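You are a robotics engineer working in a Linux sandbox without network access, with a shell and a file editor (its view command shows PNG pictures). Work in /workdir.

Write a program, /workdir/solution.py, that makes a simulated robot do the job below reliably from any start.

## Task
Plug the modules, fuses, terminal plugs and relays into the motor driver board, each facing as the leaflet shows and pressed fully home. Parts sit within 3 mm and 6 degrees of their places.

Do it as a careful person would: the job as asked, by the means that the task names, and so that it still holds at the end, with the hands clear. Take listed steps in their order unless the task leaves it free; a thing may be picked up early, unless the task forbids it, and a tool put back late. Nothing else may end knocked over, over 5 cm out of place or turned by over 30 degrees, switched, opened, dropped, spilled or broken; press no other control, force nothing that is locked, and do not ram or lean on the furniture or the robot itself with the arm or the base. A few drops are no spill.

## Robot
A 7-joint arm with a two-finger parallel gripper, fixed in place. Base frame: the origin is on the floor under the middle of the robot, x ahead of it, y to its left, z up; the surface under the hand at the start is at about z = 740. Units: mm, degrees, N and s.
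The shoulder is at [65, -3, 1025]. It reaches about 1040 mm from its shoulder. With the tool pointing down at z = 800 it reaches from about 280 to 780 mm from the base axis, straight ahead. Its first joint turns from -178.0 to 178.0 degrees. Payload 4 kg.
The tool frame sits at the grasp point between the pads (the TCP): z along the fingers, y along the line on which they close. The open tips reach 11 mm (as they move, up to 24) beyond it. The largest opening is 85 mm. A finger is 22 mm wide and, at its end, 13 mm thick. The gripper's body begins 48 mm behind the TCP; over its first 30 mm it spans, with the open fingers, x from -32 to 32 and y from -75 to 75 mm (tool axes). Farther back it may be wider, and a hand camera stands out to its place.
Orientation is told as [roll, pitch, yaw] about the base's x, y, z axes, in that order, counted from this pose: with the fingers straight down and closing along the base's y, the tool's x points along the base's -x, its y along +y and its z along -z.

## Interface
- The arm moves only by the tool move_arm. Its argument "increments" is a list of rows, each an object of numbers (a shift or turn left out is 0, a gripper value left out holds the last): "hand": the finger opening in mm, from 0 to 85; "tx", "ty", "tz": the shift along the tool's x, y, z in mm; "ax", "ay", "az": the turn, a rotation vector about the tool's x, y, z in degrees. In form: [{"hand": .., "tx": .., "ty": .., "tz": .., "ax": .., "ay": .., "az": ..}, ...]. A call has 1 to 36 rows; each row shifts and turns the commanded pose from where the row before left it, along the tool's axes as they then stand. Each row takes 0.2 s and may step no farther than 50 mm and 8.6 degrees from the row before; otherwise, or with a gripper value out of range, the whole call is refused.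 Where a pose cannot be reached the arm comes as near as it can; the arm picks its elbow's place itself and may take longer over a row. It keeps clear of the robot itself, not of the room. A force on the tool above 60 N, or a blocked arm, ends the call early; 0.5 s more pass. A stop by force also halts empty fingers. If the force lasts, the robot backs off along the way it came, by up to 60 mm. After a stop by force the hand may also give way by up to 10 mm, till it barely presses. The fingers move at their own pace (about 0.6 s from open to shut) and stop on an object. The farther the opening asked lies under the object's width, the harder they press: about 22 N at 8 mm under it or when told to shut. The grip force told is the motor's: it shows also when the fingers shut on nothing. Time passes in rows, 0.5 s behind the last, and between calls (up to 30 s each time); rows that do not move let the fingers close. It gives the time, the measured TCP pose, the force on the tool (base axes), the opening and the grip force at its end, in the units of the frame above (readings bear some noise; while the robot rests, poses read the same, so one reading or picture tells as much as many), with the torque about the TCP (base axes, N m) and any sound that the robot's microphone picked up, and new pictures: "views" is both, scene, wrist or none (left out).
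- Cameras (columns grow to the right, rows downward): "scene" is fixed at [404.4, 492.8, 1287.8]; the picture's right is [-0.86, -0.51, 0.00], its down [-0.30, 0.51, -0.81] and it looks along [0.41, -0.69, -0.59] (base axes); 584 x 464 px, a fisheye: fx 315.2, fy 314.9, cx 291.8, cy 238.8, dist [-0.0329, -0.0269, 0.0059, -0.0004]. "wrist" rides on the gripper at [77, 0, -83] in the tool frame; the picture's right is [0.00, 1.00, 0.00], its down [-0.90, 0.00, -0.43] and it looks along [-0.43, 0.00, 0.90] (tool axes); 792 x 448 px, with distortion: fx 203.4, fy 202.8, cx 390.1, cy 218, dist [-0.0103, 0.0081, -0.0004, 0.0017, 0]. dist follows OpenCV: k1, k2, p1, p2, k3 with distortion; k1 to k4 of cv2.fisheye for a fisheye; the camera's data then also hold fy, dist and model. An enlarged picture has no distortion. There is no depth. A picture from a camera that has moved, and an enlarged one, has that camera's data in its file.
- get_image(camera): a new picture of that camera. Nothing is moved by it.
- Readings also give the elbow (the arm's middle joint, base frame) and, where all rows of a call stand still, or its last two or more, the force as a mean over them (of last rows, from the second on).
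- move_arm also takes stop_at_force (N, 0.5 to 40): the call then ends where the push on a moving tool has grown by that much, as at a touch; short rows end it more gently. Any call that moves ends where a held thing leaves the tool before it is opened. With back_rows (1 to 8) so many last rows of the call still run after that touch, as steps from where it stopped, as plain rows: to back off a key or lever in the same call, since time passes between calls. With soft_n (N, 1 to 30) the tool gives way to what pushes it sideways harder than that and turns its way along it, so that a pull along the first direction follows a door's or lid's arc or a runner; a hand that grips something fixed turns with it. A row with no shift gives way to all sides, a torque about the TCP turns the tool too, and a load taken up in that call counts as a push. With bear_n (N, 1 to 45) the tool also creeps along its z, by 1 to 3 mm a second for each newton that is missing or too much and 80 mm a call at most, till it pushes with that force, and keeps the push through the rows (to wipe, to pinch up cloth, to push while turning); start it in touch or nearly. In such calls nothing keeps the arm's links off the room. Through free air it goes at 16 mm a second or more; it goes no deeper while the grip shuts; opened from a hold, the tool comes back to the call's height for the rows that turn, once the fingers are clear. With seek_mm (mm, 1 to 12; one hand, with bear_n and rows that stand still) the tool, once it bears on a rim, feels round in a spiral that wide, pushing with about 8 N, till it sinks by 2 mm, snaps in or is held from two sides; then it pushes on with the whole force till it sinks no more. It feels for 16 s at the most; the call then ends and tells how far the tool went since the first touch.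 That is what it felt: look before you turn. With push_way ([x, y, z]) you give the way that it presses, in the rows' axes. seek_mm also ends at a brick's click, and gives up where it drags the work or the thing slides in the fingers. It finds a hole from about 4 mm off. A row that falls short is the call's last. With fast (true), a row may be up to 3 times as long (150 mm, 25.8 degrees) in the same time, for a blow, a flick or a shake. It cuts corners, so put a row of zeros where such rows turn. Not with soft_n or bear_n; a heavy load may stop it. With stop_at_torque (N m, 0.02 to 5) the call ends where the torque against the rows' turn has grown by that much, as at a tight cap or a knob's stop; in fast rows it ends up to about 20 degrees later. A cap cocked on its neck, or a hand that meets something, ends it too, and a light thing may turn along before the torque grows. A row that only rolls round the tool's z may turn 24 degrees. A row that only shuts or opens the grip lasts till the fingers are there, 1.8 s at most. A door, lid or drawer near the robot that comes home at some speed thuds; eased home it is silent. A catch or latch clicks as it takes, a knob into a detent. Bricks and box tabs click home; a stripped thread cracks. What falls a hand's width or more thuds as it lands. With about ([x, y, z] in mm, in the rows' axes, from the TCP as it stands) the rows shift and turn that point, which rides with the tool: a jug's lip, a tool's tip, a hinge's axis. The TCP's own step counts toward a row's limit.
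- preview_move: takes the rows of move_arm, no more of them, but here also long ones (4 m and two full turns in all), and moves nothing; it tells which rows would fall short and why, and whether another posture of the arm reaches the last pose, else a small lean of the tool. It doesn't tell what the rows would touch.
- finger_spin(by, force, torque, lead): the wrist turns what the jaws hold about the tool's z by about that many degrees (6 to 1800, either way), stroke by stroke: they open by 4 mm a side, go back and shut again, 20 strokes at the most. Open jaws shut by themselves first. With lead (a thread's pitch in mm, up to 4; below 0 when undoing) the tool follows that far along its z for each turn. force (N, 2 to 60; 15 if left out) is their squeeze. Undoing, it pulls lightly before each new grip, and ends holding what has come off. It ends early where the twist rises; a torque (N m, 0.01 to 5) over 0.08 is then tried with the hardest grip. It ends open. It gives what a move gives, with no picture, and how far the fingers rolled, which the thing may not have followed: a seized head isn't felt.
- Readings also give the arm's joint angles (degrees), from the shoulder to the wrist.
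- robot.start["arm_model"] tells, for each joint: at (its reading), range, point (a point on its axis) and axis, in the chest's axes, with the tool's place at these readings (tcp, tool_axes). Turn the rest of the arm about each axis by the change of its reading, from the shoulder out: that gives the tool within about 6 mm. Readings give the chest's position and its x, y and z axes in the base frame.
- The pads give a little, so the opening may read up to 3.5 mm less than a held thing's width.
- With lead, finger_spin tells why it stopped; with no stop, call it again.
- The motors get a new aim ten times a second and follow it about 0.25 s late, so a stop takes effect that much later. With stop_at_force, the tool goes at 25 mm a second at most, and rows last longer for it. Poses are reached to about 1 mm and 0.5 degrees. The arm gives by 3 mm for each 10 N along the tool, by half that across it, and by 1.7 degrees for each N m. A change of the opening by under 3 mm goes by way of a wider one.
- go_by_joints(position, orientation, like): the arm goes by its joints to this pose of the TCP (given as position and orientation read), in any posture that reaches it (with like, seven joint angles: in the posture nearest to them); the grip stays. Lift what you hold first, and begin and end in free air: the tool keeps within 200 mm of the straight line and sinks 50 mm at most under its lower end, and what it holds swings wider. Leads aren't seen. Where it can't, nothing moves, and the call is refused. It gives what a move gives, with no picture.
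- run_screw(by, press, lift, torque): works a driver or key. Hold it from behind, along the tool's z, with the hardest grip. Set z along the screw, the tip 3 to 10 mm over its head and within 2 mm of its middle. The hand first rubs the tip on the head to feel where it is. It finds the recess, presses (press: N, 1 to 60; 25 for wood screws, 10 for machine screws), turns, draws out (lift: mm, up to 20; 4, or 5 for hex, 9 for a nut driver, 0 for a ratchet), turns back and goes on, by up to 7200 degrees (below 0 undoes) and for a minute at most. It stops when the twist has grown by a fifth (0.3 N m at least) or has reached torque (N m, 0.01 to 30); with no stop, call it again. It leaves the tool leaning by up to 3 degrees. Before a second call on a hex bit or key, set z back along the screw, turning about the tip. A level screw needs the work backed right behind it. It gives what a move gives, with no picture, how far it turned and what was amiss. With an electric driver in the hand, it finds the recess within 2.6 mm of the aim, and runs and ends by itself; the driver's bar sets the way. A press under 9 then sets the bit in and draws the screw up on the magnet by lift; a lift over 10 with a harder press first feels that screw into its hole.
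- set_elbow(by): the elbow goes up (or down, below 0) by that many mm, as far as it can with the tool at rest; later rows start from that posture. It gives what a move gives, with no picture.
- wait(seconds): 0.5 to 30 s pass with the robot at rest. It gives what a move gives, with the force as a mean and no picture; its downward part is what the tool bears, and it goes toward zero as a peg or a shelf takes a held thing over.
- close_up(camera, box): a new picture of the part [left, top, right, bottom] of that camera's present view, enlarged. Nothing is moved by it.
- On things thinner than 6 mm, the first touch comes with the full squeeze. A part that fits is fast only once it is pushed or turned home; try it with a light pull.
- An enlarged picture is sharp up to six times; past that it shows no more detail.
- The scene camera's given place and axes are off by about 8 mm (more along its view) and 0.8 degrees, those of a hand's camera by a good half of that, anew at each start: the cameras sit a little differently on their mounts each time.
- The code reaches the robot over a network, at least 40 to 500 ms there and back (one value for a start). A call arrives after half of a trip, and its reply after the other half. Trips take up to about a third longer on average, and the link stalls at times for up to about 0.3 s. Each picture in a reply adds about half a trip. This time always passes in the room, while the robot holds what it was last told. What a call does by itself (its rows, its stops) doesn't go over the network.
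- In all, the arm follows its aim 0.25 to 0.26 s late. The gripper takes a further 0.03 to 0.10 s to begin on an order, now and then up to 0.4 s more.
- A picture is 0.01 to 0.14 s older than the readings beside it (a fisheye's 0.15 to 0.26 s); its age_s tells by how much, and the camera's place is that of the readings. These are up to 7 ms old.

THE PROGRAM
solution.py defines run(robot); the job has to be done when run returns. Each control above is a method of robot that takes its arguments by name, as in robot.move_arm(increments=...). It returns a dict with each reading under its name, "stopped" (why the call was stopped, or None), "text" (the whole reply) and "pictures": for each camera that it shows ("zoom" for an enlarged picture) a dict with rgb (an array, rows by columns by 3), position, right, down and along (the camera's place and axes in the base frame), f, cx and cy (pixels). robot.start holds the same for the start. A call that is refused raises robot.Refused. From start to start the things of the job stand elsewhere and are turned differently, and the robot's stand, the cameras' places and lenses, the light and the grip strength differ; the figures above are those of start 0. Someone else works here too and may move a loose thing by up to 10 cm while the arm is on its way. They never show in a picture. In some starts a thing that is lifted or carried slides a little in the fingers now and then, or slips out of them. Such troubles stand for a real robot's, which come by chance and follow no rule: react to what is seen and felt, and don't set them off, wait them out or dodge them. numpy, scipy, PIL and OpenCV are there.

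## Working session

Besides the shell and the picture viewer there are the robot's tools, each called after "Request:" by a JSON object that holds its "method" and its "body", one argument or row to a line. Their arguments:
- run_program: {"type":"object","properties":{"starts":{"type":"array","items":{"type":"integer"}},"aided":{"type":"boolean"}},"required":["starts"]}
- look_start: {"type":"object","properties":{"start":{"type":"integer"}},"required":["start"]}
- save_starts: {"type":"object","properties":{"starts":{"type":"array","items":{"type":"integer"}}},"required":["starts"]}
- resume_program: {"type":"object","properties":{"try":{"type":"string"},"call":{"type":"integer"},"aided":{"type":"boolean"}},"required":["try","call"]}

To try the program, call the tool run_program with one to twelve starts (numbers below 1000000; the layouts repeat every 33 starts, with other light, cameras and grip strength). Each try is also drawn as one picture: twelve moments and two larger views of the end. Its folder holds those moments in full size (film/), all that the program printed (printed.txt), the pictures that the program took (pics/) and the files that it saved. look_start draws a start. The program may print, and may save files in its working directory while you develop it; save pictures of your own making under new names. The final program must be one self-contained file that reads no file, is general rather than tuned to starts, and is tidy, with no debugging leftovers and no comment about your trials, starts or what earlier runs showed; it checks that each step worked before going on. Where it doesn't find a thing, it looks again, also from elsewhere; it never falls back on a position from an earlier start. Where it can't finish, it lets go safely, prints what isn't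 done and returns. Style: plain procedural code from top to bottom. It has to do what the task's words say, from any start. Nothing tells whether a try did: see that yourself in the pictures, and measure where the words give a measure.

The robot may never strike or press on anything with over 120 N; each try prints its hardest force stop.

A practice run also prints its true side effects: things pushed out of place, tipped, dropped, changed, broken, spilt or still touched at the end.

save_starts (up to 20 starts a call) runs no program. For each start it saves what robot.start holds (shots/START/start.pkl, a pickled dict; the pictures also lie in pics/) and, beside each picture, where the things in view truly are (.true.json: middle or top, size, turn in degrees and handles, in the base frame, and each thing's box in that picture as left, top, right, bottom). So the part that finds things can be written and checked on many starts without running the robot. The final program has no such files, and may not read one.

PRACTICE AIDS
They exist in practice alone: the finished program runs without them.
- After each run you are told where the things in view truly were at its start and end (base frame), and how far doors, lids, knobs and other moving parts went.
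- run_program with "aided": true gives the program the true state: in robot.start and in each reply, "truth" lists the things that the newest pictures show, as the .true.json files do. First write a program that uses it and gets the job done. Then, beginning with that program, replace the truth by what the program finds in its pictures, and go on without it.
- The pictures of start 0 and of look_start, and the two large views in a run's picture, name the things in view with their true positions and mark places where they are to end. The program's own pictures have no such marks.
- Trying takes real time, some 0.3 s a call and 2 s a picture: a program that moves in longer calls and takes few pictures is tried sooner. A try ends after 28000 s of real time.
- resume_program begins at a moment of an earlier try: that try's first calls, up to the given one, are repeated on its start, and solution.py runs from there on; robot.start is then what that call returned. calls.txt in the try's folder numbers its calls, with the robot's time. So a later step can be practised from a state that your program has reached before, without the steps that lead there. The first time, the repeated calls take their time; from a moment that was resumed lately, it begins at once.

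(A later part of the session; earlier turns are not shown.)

Request:
{"method": "run_program", "body": {
  "starts": [16,17,4,12],
  "aided": true
}}

```text
start 16: the program ran to its end; ended at 266 s after 136 calls; force stops 0; side effects: none; picture: runs/026_start16/film.png
truly, at the start (base frame, mm): plug-in relay middle [728.0, 203.0, 761.0], turned 48.0 degrees; plug-in relay middle [420.0, 127.0, 761.0], turned -15.0 degrees; plug-in relay middle [554.0, -200.0, 753.0], turned -90.0 degrees; stepper driver middle [509.0, 335.0, 755.0], turned 30.0 degrees; stepper driver middle [459.0, -3.0, 751.0], turned -15.0 degrees; stepper driver middle [459.0, -224.0, 747.0], turned 105.0 degrees; wide terminal plug middle [526.0, 212.0, 754.0], turned -108.0 degrees; wide terminal plug middle [619.0, -196.0, 750.0], turned 159.0 degrees; wide terminal plug middle [365.0, -63.0, 750.0], turned -122.0 degrees; display module middle [682.0, -288.0, 749.0], turned -85.0 degrees; processor module middle [415.0, -143.0, 747.0], turned 38.0 degrees; narrow terminal plug middle [371.0, 185.0, 750.0], turned 59.0 degrees; red blade fuse middle [464.0, 92.0, 744.0], turned 97.0 degrees; brown blade fuse middle [427.0, -331.0, 742.0], turned 93.0 degrees; grey blade fuse middle [826.0, 221.0, 742.0], turned -57.0 degrees; leaflet middle [844.0, -41.0, 873.0], turned -90.0 degrees
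truly, at the end (base frame, mm): plug-in relay middle [728.0, 203.0, 761.0], turned 48.0 degrees; plug-in relay middle [420.0, 127.0, 761.0], turned -15.0 degrees; plug-in relay middle [554.0, -200.0, 753.0], turned -90.0 degrees; stepper driver middle [509.0, 335.0, 755.0], turned 30.0 degrees; stepper driver middle [459.0, -3.0, 751.0], turned -15.0 degrees; stepper driver middle [459.0, -224.0, 747.0], turned 105.0 degrees; wide terminal plug middle [526.0, 212.0, 754.0], turned -108.0 degrees; wide terminal plug middle [619.0, -196.0, 750.0], turned 159.0 degrees; wide terminal plug middle [365.0, -63.0, 750.0], turned -122.0 degrees; display module middle [682.0, -288.0, 749.0], turned -85.0 degrees; processor module middle [415.0, -143.0, 747.0], turned 38.0 degrees; narrow terminal plug middle [371.0, 185.0, 750.0], turned 59.0 degrees; red blade fuse middle [464.0, 92.0, 744.0], turned 97.0 degrees; grey blade fuse middle [833.0, 227.0, 742.0], turned -54.0 degrees; leaflet middle [844.0, -41.0, 873.0], turned -90.0 degrees

start 17: the program ran to its end; ended at 471 s after 195 calls; force stops 0; side effects: none; picture: runs/026_start17/film.png
truly, at the start (base frame, mm): plug-in relay middle [738.0, 222.0, 751.0], turned -173.0 degrees; plug-in relay middle [451.0, 262.0, 761.0], turned -48.0 degrees; plug-in relay middle [567.0, -77.0, 765.0], turned 114.0 degrees; stepper driver middle [852.0, 426.0, 751.0], turned -5.0 degrees; stepper driver middle [469.0, -106.0, 751.0], turned 99.0 degrees; wide terminal plug middle [840.0, 314.0, 750.0], turned -162.0 degrees; wide terminal plug middle [622.0, 4.0, 747.0], turned -158.0 degrees; wide terminal plug middle [765.0, -129.0, 750.0], turned 172.0 degrees; display module middle [730.0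, -43.0, 749.0], turned 77.0 degrees; processor module middle [759.0, 336.0, 747.0], turned 120.0 degrees; narrow terminal plug middle [470.0, 472.0, 750.0], turned 78.0 degrees; red blade fuse middle [401.0, 255.0, 742.0], turned -2.0 degrees; brown blade fuse middle [700.0, -124.0, 746.0], turned -126.0 degrees; grey blade fuse middle [588.0, 407.0, 746.0], turned -58.0 degrees
truly, at the end (base frame, mm): plug-in relay middle [738.0, 222.0, 751.0], turned -173.0 degrees; plug-in relay middle [451.0, 262.0, 761.0], turned -48.0 degrees; plug-in relay middle [567.0, -77.0, 765.0], turned 114.0 degrees; stepper driver middle [799.0, 535.0, 751.0], turned 30.0 degrees; stepper driver middle [469.0, -106.0, 751.0], turned 99.0 degrees; wide terminal plug middle [845.0, 294.0, 747.0], turned -165.0 degrees; wide terminal plug middle [622.0, 4.0, 747.0], turned -158.0 degrees; wide terminal plug middle [765.0, -129.0, 750.0], turned 172.0 degrees; display module middle [730.0, -43.0, 749.0], turned 77.0 degrees; processor module middle [719.0, 316.0, 747.0], turned 90.0 degrees; narrow terminal plug middle [470.0, 472.0, 750.0], turned 78.0 degrees; red blade fuse middle [401.0, 255.0, 742.0], turned -2.0 degrees; grey blade fuse middle [588.0, 407.0, 746.0], turned -58.0 degrees; leaflet middle [900.0, 62.0, 873.0], turned -91.0 degrees

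start 4: the program ran to its end; ended at 283 s after 139 calls; force stops 0; side effects: none; picture: runs/026_start4/film.png
truly, at the start (base frame, mm): plug-in relay middle [497.0, 367.0, 765.0], turned -19.0 degrees; plug-in relay middle [419.0, 262.0, 761.0], turned -125.0 degrees; plug-in relay middle [691.0, 272.0, 751.0], turned 176.0 degrees; stepper driver middle [792.0, 479.0, 751.0], turned -148.0 degrees; stepper driver middle [380.0, 469.0, 751.0], turned 146.0 degrees; stepper driver middle [699.0, 53.0, 747.0], turned 129.0 degrees; wide terminal plug middle [665.0, 444.0, 750.0], turned -15.0 degrees; wide terminal plug middle [656.0, -128.0, 750.0], turned 166.0 degrees; display module middle [505.0, -187.0, 749.0], turned 122.0 degrees; processor module middle [326.0, 431.0, 747.0], turned -91.0 degrees; red blade fuse middle [429.0, 372.0, 742.0], turned -162.0 degrees; brown blade fuse middle [590.0, -45.0, 746.0], turned 73.0 degrees; grey blade fuse middle [593.0, 440.0, 746.0], turned -78.0 degrees; leaflet middle [845.0, 208.0, 873.0], turned -97.0 degrees
truly, at the end (base frame, mm): plug-in relay middle [497.0, 367.0, 765.0], turned -19.0 degrees; plug-in relay middle [419.0, 262.0, 761.0], turned -125.0 degrees; plug-in relay middle [691.0, 272.0, 751.0], turned 176.0 degrees; stepper driver middle [746.0, 556.0, 751.0], turned -135.0 degrees; stepper driver middle [380.0, 469.0, 751.0], turned 146.0 degrees; stepper driver middle [699.0, 53.0, 747.0], turned 129.0 degrees; wide terminal plug middle [660.0, 418.0, 747.0], turned 1.0 degrees; wide terminal plug middle [656.0, -128.0, 750.0], turned 166.0 degrees; display module middle [505.0, -187.0, 749.0], turned 122.0 degrees; processor module middle [326.0, 431.0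, 747.0], turned -91.0 degrees; narrow terminal plug middle [700.0, 314.0, 750.0], turned -167.0 degrees; grey blade fuse middle [593.0, 440.0, 746.0], turned -78.0 degrees; leaflet middle [845.0, 208.0, 873.0], turned -97.0 degrees

start 12: the program ran to its end; ended at 256 s after 131 calls; force stops 0; side effects: none; picture: runs/026_start12/film.png
truly, at the start (base frame, mm): plug-in relay middle [476.0, 256.0, 754.0], turned 0.0 degrees; plug-in relay middle [433.0, -1.0, 761.0], turned -151.0 degrees; plug-in relay middle [680.0, -33.0, 761.0], turned 77.0 degrees; stepper driver middle [734.0, 287.0, 751.0], turned 106.0 degrees; stepper driver middle [807.0, 305.0, 751.0], turned 119.0 degrees; stepper driver middle [697.0, -128.0, 751.0], turned -165.0 degrees; wide terminal plug middle [420.0, 76.0, 750.0], turned 122.0 degrees; wide terminal plug middle [523.0, -75.0, 755.0], turned 120.0 degrees; wide terminal plug middle [694.0, 87.0, 750.0], turned 119.0 degrees; display module middle [591.0, -301.0, 749.0], turned -166.0 degrees; processor module middle [395.0, 342.0, 747.0], turned -27.0 degrees; narrow terminal plug middle [427.0, 202.0, 750.0], turned 100.0 degrees; red blade fuse middle [744.0, 371.0, 742.0], turned 67.0 degrees; brown blade fuse middle [649.0, -309.0, 742.0], turned -104.0 degrees; grey blade fuse middle [535.0, 245.0, 744.0], turned 167.0 degrees
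truly, at the end (base frame, mm): plug-in relay middle [476.0, 256.0, 754.0], turned 0.0 degrees; plug-in relay middle [433.0, -1.0, 761.0], turned -151.0 degrees; plug-in relay middle [680.0, -33.0, 761.0], turned 77.0 degrees; stepper driver middle [734.0, 287.0, 751.0], turned 106.0 degrees; stepper driver middle [673.0, 305.0, 747.0], turned 120.0 degrees; stepper driver middle [697.0, -128.0, 751.0], turned -165.0 degrees; wide terminal plug middle [420.0, 76.0, 750.0], turned 122.0 degrees; wide terminal plug middle [523.0, -75.0, 755.0], turned 120.0 degrees; wide terminal plug middle [694.0, 87.0, 750.0], turned 119.0 degrees; display module middle [591.0, -301.0, 749.0], turned -166.0 degrees; processor module middle [395.0, 342.0, 747.0], turned -27.0 degrees; narrow terminal plug middle [427.0, 202.0, 750.0], turned 100.0 degrees; red blade fuse middle [695.0, 354.0, 742.0], turned 106.0 degrees; grey blade fuse middle [535.0, 245.0, 744.0], turned 167.0 degrees; leaflet middle [842.0, 27.0, 873.0], turned -92.0 degrees
```

```bash
cd /workdir; wc -l src/*; ls dev runs | head -100; grep RESULT runs/026*/log.txt
```

```text
   236 src/10_models.py
   282 src/20_geometry.py
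   496 src/30_vision.py
   224 src/40_motion.py
   447 src/50_find.py
   303 src/60_plan.py
   424 src/70_work.py
  2412 total
dev:
ba.py
base.py
build.sh
cal3.pkl
cal3b.pkl
colours.pkl
ed.py
errs.py
fit.py
fitboard.py
fitparts.py
fittray.py
geo2.py
geo3.py
geo4.py
kin.py
leaf.py
learn.py
learn2.py
lib.py
mont.py
mos.py
mos2.py
q1.py
q2.py
q3.py
q4.py
q5.py
q6.py
q7.py
q8.py
summ.sh
t1.py
t10.py
t11.py
t12.py
t12b.py
t13.py
t14.py
t15.py
t16.py
t17.py
t18.py
t19.py
t2.py
t3.py
t4.py
t5.py
t6.py
t7.py
t8.py
t9.py
trace.py
x1.py
x2.py
x_common.py
x_drag.py
x_drop.py
x_far.py
x_hand.py
x_ins.py
x_push.py
x_read.py
x_truth.py
x_unw.py

runs:
002_start3
003_start3
004_start3
005_start12
005_start4
005_start7
005_start9
006_start3
007_start3
008_start3
009_start3
010_start3
011_start0
011_start4
012_start1
012_start10
012_start11
012_start12
012_start14
012_start16
012_start17
012_start19
012_start2
012_start5
012_start7
012_start9
013_start0
013_start2
014_start0
015_start0
015_start2
016_start0
runs/026_start12/log.txt: 131.8  RESULT stepper driver from [807. 305. 751.] way [0. 1.] L 28 up [ 0.11 -0.35 -0.93] along 26.2 aside -1.5 stepper driver [808.2 331.4 751.3] tilt 0 yaw 101
runs/026_start12/log.txt: 173.9  RESULT stepper driver from [808. 331. 751.] way [-1.  0.] L 91 up [-0.45  0.   -0.89] along 90.8 aside 0.5 stepper driver [717.4 330.9 747.4] tilt 103 yaw 90
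runs/026_start12/log.txt: 213.8  RESULT stepper driver from [717. 331. 747.] way [-0.87 -0.5 ] L 56 up [ 0.21 -0.   -0.98] along 51.9 aside 0.1 stepper driver [672.4 304.9 747.3] tilt 103 yaw 121
runs/026_start12/log.txt: 256.2  RESULT red fuse from [744. 371. 742.] way [-0.97 -0.26] L 56 up [ 0.31 -0.   -0.95] along 51.5 aside 3.2 red fuse [694.9 354.2 742.3] tilt 87 yaw 106
runs/026_start16/log.txt: 154.7  RESULT grey fuse from [826. 221. 742.] way [0.5  0.87] L 42 up [-0.11  0.57 -0.82] along 0.9 aside -0.5 grey fuse [826.4 221.3 742.3] tilt 87 yaw -55
runs/026_start16/log.txt: 212.7  RESULT grey fuse from [826. 221. 742.] way [0.5  0.87] L 35 up [-0.08  0.5  -0.86] along 2.5 aside -0.8 grey fuse [828.3 223.  742.3] tilt 87 yaw 126
runs/026_start16/log.txt: 265.5  RESULT grey fuse from [828. 223. 742.] way [0.5  0.87] L 56 up [-0.   -0.52 -0.85] along 5.6 aside -2.1 grey fuse [833.  226.8 742.3] tilt 87 yaw 125
runs/026_start17/log.txt: 196.2  RESULT stepper driver from [852. 426. 751.] way [-0.5   0.87] L 49 up [ 0.   -0.59 -0.81] along 41.3 aside -5.6 stepper driver [836.2 464.8 751.4] tilt 0 yaw 15
runs/026_start17/log.txt: 238.9  RESULT stepper driver from [836. 465. 751.] way [-0.5   0.87] L 42 up [ 0.    0.63 -0.78] along 38.9 aside -1.8 stepper driver [818.3 499.4 751.4] tilt 0 yaw 31
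runs/026_start17/log.txt: 278.1  RESULT stepper driver from [818. 499. 751.] way [-0.5   0.87] L 42 up [ 0.   -0.63 -0.78] along 41.1 aside -0.8 stepper driver [798.4 535.4 751.5] tilt 0 yaw 30
runs/026_start17/log.txt: 323.4  RESULT wide plug from [840. 314. 750.] way [-0.26 -0.97] L 7 up [-0.19 -0.51 -0.84] along 13.7 aside 7.4 wide plug [843.7 299.2 747.2] tilt 90 yaw -163
runs/026_start17/log.txt: 359.4  RESULT wide plug from [844. 299. 747.] way [ 0.26 -0.97] L 7 up [ 0.    0.48 -0.88] along 5.8 aside 0.0 wide plug [845.2 293.6 746.8] tilt 90 yaw -165
runs/026_start17/log.txt: 409.6  RESULT processor module from [759. 336. 747.] way [-0.87 -0.5 ] L 42 up [ 0.29  0.   -0.96] along 37.7 aside 0.1 processor module [726.3 316.6 747.1] tilt 0 yaw 120
runs/026_start17/log.txt: 470.1  RESULT processor module from [726. 317. 747.] way [-1. -0.] L 35 up [-0.22  0.   -0.98] along 7.2 aside 0.7 processor module [719.2 315.9 747.2] tilt 0 yaw 90
runs/026_start4/log.txt: 164.3  RESULT stepper driver from [792. 479. 751.] way [-0.26  0.97] L 28 up [ 0.    0.53 -0.85] along 21.6 aside 0.0 stepper driver [786.1 500.3 751.3] tilt 0 yaw -165
runs/026_start4/log.txt: 207.0  RESULT stepper driver from [786. 500. 751.] way [-0.5   0.87] L 42 up [ 0.    0.54 -0.84] along 27.3 aside -1.2 stepper driver [773.6 524.5 751.2] tilt 0 yaw -150
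runs/026_start4/log.txt: 246.9  RESULT stepper driver from [774. 524. 751.] way [-0.71  0.71] L 49 up [ 0.17 -0.54 -0.82] along 41.9 aside -2.9 stepper driver [746.  556.2 751.2] tilt 0 yaw -135
runs/026_start4/log.txt: 282.7  RESULT wide plug from [665. 444. 750.] way [-0.71 -0.71] L 42 up [ 0.24 -0.   -0.97] along 21.7 aside 15.0 wide plug [660.2 418.4 747. ] tilt 90 yaw 1
```

```bash
cd /workdir; cat src/60_plan.py
```

```text
# ---------------------------------------------------------------------------------------------
# Choosing how to grip
# ---------------------------------------------------------------------------------------------

HOVER = 50  # how far above a grip the hand arrives and leaves


def pad_fits(face, along, aside):
    """Places for a pad on a face's points: how far it goes along and aside, and the grip's weakness."""
    depths, sides = face @ along, face @ aside
    step = max(np.ptp(depths) / 14, 0.7)
    tips, offsets = (values.ravel() for values in np.meshgrid(
        np.arange(depths.min() + 2.5, depths.max() + 2, step),
        np.arange(-12, 12.1, 2) + (sides.min() + sides.max()) / 2))
    touched = ((depths < tips[:, None]) & (depths > tips[:, None] - 30)
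               & (abs(sides - offsets[:, None]) < FINGER_WIDTH / 2)).astype(float)
    counts = np.maximum(touched.sum(1), 1)
    centres = touched @ face / counts[:, None]
    radii = np.sqrt(np.maximum(touched @ (face ** 2).sum(1) / counts - (centres ** 2).sum(1), 0.1))
    off_axis = np.linalg.norm(centres[:, :2], axis=1)
    off_pad = abs(centres @ aside - offsets)
    weakness = 5 / radii + 12 / np.sqrt(counts) + 0.7 * off_axis / radii + 0.04 * off_pad
    return tips, offsets, weakness


@lru_cache(maxsize=None)
def grasps(name):
    """All ways to grip a kind of part: the tool's poses in its frame, the widths and weaknesses."""
    kind, found = KINDS[name], []
    for (low, high), closing in itertools.product(kind.grips, (0, 1)):
        width, spans = high[closing] - low[closing], [np.arange(a + 0.35, b, 0.7) for a, b in zip(low, high)]
        spans[closing] = [0]
        face = np.array(list(itertools.product(*spans)))
        across = np.eye(3)[closing]
        for angle in np.arange(-180, 180, 7.5):
            along = turn("xy"[closing], angle) @ -UP
            aside = np.cross(across, along)
            tips, offsets, weakness = pad_fits(face, along, aside)
            points = (np.outer(tips - tip_reach(width), along) + np.outer(offsets, aside)
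                      + across * (low + high) / 2)
            for sign in (1, -1):
                poses = make_pose(np.c_[sign * aside, sign * across, along], points)
                boxes = np.r_[finger_boxes(width + 0.2, width + 8), hand_boxes(width)]
                boxes[:, 1, 2] += 1
                good = weakness < min(weakness.min() + 5, 9)
                good[good] = clearance(poses[good], boxes, [(make_pose(), kind.solid)], 1) > 0
                found += [(pose, width, weak, len(found)) for pose, weak in zip(poses[good], weakness[good])]
    poses, widths, weakness, firsts = map(np.array, zip(*found))
    return SimpleNamespace(poses=poses, widths=widths, weakness=weakness, firsts=firsts)


def lean_of(poses):
    return np.degrees(np.arccos(np.clip(-poses[..., 2, 2], -1, 1)))


def way_out(tools):
    """The direction in which the open fingers come and go: as near to up as their pads allow."""
    return unit(UP - tools[..., 2:3, 1] * tools[..., :3, 1])


def reach_costs(tools):
    """The arm's strain at tool poses and above them; infinite where it can't get there."""
    costs = np.where(lean_of(tools) < 66, 0.0, np.inf)
    for height in (0, HOVER):
        some = np.isfinite(costs)
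        if some.any():
            costs[some] += posture(shifted(tools[some], height * UP))[1]
    return costs


def room_costs(tools, widths, openings, bodies, least=0.35):
    """How tight it is for the hand at tool poses and on its way there; infinite where it collides."""
    costs = np.zeros(len(tools))
    for width, opening in set(zip(widths, openings)):
        for height in (0, 6, 15, 30, HOVER):
            some = np.flatnonzero((widths == width) & (openings == opening) & np.isfinite(costs))
            if not len(some):
                break
            poses = shifted(tools[some], height * way_out(tools[some]))
            fingers = clearance(poses, finger_boxes(opening if height else width, opening), bodies, 2.5)
            hand = clearance(poses, hand_boxes(opening), bodies, 8)
            tight = np.where((fingers > least) & (hand > 3), 0.3 * (2.5 - fingers) + 0.15 * (8 - hand), np.inf)
            costs[some] = np.maximum(costs[some], tight)
    return costs


def seat_of(spot):
    """The pose of the part that sits at one of the PLACES."""
    _, name, x, y = spot
    return job.board @ make_pose(position=[x, y, SOCKETS[KINDS[name].socket][2]])


def seating_costs(part, seat, poses, widths):
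    """The cost of pushing a part into a seat with each of some grasps."""
    tools = seat @ poses
    costs = reach_costs(tools) + (lean_of(tools) / 40) ** 2
    some = np.isfinite(costs)
    costs[some] += room_costs(tools[some], widths[some], widths[some] + 6, surroundings(part))
    return costs


def lying_poses(name, point):
    """The poses in which a part may be set down at a point of the table, and their risks."""
    kind, poses, risks = KINDS[name], [], []
    for index, (down, tip) in enumerate(rests(name)):
        if tip > 7:
            pose = levelled(make_pose(position=-kind.middle), kind.middle, down)
            pose = shifted(pose, -place(pose, kind.hull)[:, 2].min() * UP)
            poses += list(make_pose(turn("z", np.arange(0, 360, 20)), point) @ pose)
            risks += [2.5 + 20 / tip + 4 * job.toppled[name, index]] * 18
    return np.array(poses), np.array(risks)


def outlook(part, seat, point):
    """What it costs to get a part into a seat, with or without setting it down at a point.

    Gives, for each grasp, the cost of seating it and of setting it down first; and, for each way
    of lying there, the pose, the cost from there on and the best next grasp.
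    """
    options = grasps(part.name)
    direct = np.min([seating_costs(part, pose, options.poses, options.widths)
                     for pose in twins(part.name, seat)], axis=0) + options.weakness
    if KINDS[part.name].socket == "fuse":  # seen from straight above, its tilt doesn't show
        sights = unit(KINDS[part.name].middle - place_many(options.poses, CAMERA_PLACE[None])[:, 0])
        direct += 2.5 * (sights[:, 2] < -0.88)
    lying, risks = lying_poses(part.name, point)
    leaders, groups = np.unique(options.firsts, return_inverse=True)
    holds = np.empty((len(lying), len(direct)), np.float32)
    for first in range(0, len(lying), 18):
        tools = lying[first] @ options.poses
        costs = np.where(lean_of(tools) < 58, 0.5 * (lean_of(tools) / 45) ** 2, np.inf)
        some = np.isfinite(costs)
        costs[some] += room_costs(tools[some], options.widths[some], options.widths[some] + 10,
                                  [table_body()])
        turned = (lying[first:first + 18, None] @ options.poses[leaders]).reshape(-1, 4, 4)
        holds[first:first + 18] = costs + reach_costs(turned).reshape(18, -1)[:, groups]
    onward = direct
    for _ in range(2):
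        values = risks + (holds + onward).min(1)
        following = (holds + onward).argmin(1)
        aside = (holds + values[:, None]).min(0) + 0.6 * options.weakness
        onward = np.minimum(direct, aside)
    return SimpleNamespace(direct=direct, aside=aside, lying=lying, values=values, following=following)


def holding_costs(tools, widths, openings, bodies):
    """The cost of bringing the fingers round a loose part at each of some tool poses."""
    costs = 0.5 * (lean_of(tools) / 45) ** 2 + reach_costs(tools)
    some = np.isfinite(costs)
    costs[some] += room_costs(tools[some], widths[some], openings[some], bodies)
    return costs


def retry_costs(part, tools):
    """The cost of coming at a part from a side from which it has been tried before."""
    axes = part.pose[:3, :3].T @ tools[:, :3, :3]
    return sum(3.0 * (np.einsum("nij,ij->n", axes, tried) > 2.85) for tried in part.tried)


def seat_for(part):
    """The seat that a part of this kind is to go to next."""
    return next(seat_of(spot) for spot in job.todo + PLACES if spot[1] == part.name)


def plan_grip(part, seat=None):
    """The best way to take hold of a part for a seat, or just to move it; None if there is none."""
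    options, bodies = grasps(part.name), surroundings(part)
    point = free_spots(middle_of(part), part)[0]
    ahead = outlook(part, seat_for(part) if seat is None else seat, point)
    direct = (ahead.direct <= ahead.aside) & (seat is not None)
    tools, plans = part.pose @ options.poses, []
    onward = np.where(direct, ahead.direct, ahead.aside) + retry_costs(part, tools)
    for spare in (4.5, 2):
        openings = options.widths + 2 * spare
        costs = onward + holding_costs(tools, options.widths, openings, bodies) + 2 / spare
        best = costs.argmin()
        plans.append(SimpleNamespace(
            action="plug" if direct[best] else "move", part=part, tool=tools[best],
            width=options.widths[best], opening=openings[best], cost=costs[best]))
    plan = min(plans, key=lambda plan: plan.cost)
    return plan if np.isfinite(plan.cost) else None


def pushers(part, frames):
    """Tool poses in which the shut fingers stand ready to push a part along the frames' x axes.

    Leaning fingers trail behind the hand and push with their flat side, or they would ride up.
    Also gives how unsure each push is: the fingertip should meet the part low and in its middle.
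    """
    count, kind = len(frames), KINDS[part.name]
    leans = np.maximum(job.random.uniform(-12, 30, count), 0)
    sways = job.random.uniform(-48, 48, count) * (job.random.random(count) < 0.7)
    rolls = np.where((leans == 0) & (sways == 0), 90, 180) * job.random.integers(4, size=count)
    axes = frames @ turn("y", leans) @ turn("x", sways) @ turn("z", rolls) @ TOOL_DOWN
    tip = finger_boxes(0, -2 * TAPER)
    tip[:, 0, 2] = 0
    lowest = -np.sign(axes[:, 2].round(2)) * tip[0, 1]
    offsets, levels = job.random.uniform(-9, 9, count), place(part.pose, kind.hull)[:, 2]
    points = middle_of(part) + offsets[:, None] * frames[:, :, 1]
    points[:, 2] = levels.min() + np.ptp(levels) * job.random.choice([0.15, 0.25, 0.45], count)
    tools = make_pose(axes, points - np.einsum("nij,nj->ni", axes, lowest))
    bites = -clearance(tools, tip, [(part.pose, kind.grips)])
    doubts = np.where(bites > 2, 5 / np.maximum(bites, 2) + (offsets / 5) ** 2, np.inf)
    tight = np.arange(count)
    while len(tight):
        tools[tight, :3, 3] -= frames[tight, :, 0]
        tight = tight[clearance(tools[tight], finger_boxes(0, 0), [part_body(part)], 2) < 1]
    return tools, doubts + (leans / 25) ** 2 + 3 * abs(axes[:, 2, 1])


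def pushed(part, way, length):
    """The pose in which a part ends when the flat of the fingers has pushed it along a way."""
    kind = KINDS[part.name]
    pose = levelled(part.pose, kind.middle, rests(part.name)[rest_of(part.name, part.pose)][0])
    edge = pose[:3, abs(pose[2, :3]).argmin()]
    skew = np.arctan2(np.cross(edge, way)[2], edge @ way)
    squared = (skew + np.pi / 4) % (np.pi / 2) - np.pi / 4
    pose = twisted(pose, kind.middle, np.r_[0, 0, squared, length * way])
    return shifted(pose, -above_ground(place(pose, kind.hull)).min() * UP)


def awkwardness(part, poses):
    """How hard it would be to grip a part that lies the same way up at about each of some poses."""
    options, middle = grasps(part.name), KINDS[part.name].middle
    tools = poses[0] @ options.poses
    tips = place_many(tools, corners(finger_boxes(20, 20)).reshape(-1, 3))[..., 2].min(1)
    usable = (lean_of(tools) < 50) & (tips > place(poses[0], KINDS[part.name].hull)[:, 2].min())
    some = job.random.permutation(np.flatnonzero(usable))[:120]
    middles = poses[:, :3, :3] @ middle + poses[:, :3, 3]
    distances = np.linalg.norm(middles - free_spots(middle_of(part), part)[0], axis=1)
    column = np.array([box(0, 0, 1, 1, 130, 300)])
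    headroom = clearance(make_pose(position=middles), column, surroundings(part), 120)
    hopeless = 20 + distances / 30 - headroom / 10
    widths, total = np.tile(options.widths[some], len(poses)), distances / 150
    for skew in np.radians([-12, 0, 12]):
        skewed = twisted(poses, middle, np.array([0, 0, skew, 0, 0, 0]))
        tools = (skewed[:, None] @ options.poses[some]).reshape(-1, 4, 4)
        costs = holding_costs(tools, widths, widths + 8, surroundings(part))
        total += np.minimum(costs.reshape(len(poses), -1).min(1), hopeless) / 3
    return total


def plan_push(part):
    """A push that slides a part to where it can be gripped more easily, or None."""
    kind, bodies = KINDS[part.name], surroundings(part)
    headings = job.random.choice(np.r_[0:360:15, 0:360:90, 0:360:90], 30000)
    frames = job.board[:3, :3] @ turn("z", headings)
    (starts, costs), ways, shut = pushers(part, frames), frames[:, :, 0], np.zeros(len(frames))
    tools = shifted(starts, TAPER * abs(starts[:, 2, 1:2]) * UP)  # where the untapered fingers fit
    costs += holding_costs(tools, shut, shut, bodies) + retry_costs(part, tools)
    core, plans = kind.grips + [[1.5] * 3, [-1.5] * 3], {}
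    for length in range(7, 130, 7):
        some = np.flatnonzero(np.isfinite(costs))
        if not len(some):
            break
        moved = shifted(tools[some], length * ways[some])
        free = ((clearance(moved, finger_boxes(0, 0), bodies, 1) > 0.5)
                & (clearance(moved, hand_boxes(0), bodies, 4) > 3)
                & (clearance(shifted(part.pose, length * ways[some]), core, bodies, 1) > 0)
                & np.isfinite(reach_costs(moved)))
        costs[some[~free]] = np.inf
        for index in sorted(some[free], key=lambda index: -costs[index]):
            plans[headings[index], length] = SimpleNamespace(
                action="push", part=part, tool=starts[index], way=ways[index], length=length,
                cost=costs[index] + length / 80 + 20 / length)
    if not plans:
        return None
    plans = list(plans.values())
    ends = np.array([pushed(part, plan.way, plan.length) for plan in plans])
    return plans[np.argmin(awkwardness(part, ends) + [plan.cost for plan in plans])]


def resting_places(part):
    """Tool poses that set the held part down well for its next grip, the best first."""
    options, bodies = grasps(part.name), surroundings(part)
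    spots = free_spots(middle_of(part), part)
    for _ in range(3):
        ahead = outlook(part, seat_for(part), spots[0])
        tools, widths = ahead.lying @ inverse(part.grip), np.full(len(ahead.lying), part.width)
        costs = (np.minimum(ahead.values, 60) + reach_costs(tools) + 0.5 * (lean_of(tools) / 45) ** 2
                 + room_costs(tools, widths, widths + 8, bodies, least=-3))
        widths = options.widths[ahead.following]
        costs += np.minimum(room_costs(ahead.lying @ options.poses[ahead.following], widths,
                                       widths + 9, bodies), 6)
        costs += abs(posture(tools)[0] - job.reading["joint angles"]).max(1) / 300
        yield from (tools[choice] for choice in np.argsort(costs)[:3] if np.isfinite(costs[choice]))
        spots = spots[np.linalg.norm(spots - spots[0], axis=1) > 90]
    yield from places_as_it_hangs(part)


def places_as_it_hangs(part):
    """Tool poses that bring the held part down on a free spot without tipping it."""
    middle, tips = middle_of(part), corners(finger_boxes(part.width, part.width)).reshape(-1, 3)
    lowest = np.r_[place(part.pose, KINDS[part.name].hull), place(job.tool, tips)][:, 2].min()
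    hanging = shifted(job.tool, -np.r_[middle[:2], lowest - 0.5])
    for spot in free_spots(middle, part)[:60:12]:
        tools = make_pose(turn("z", np.arange(0, 360, 20)), spot) @ hanging
        widths = np.full(len(tools), part.width)
        costs = reach_costs(tools) + room_costs(tools, widths, widths + 8, surroundings(part), -3)
        if np.isfinite(costs.min()):
            yield tools[costs.argmin()]
```

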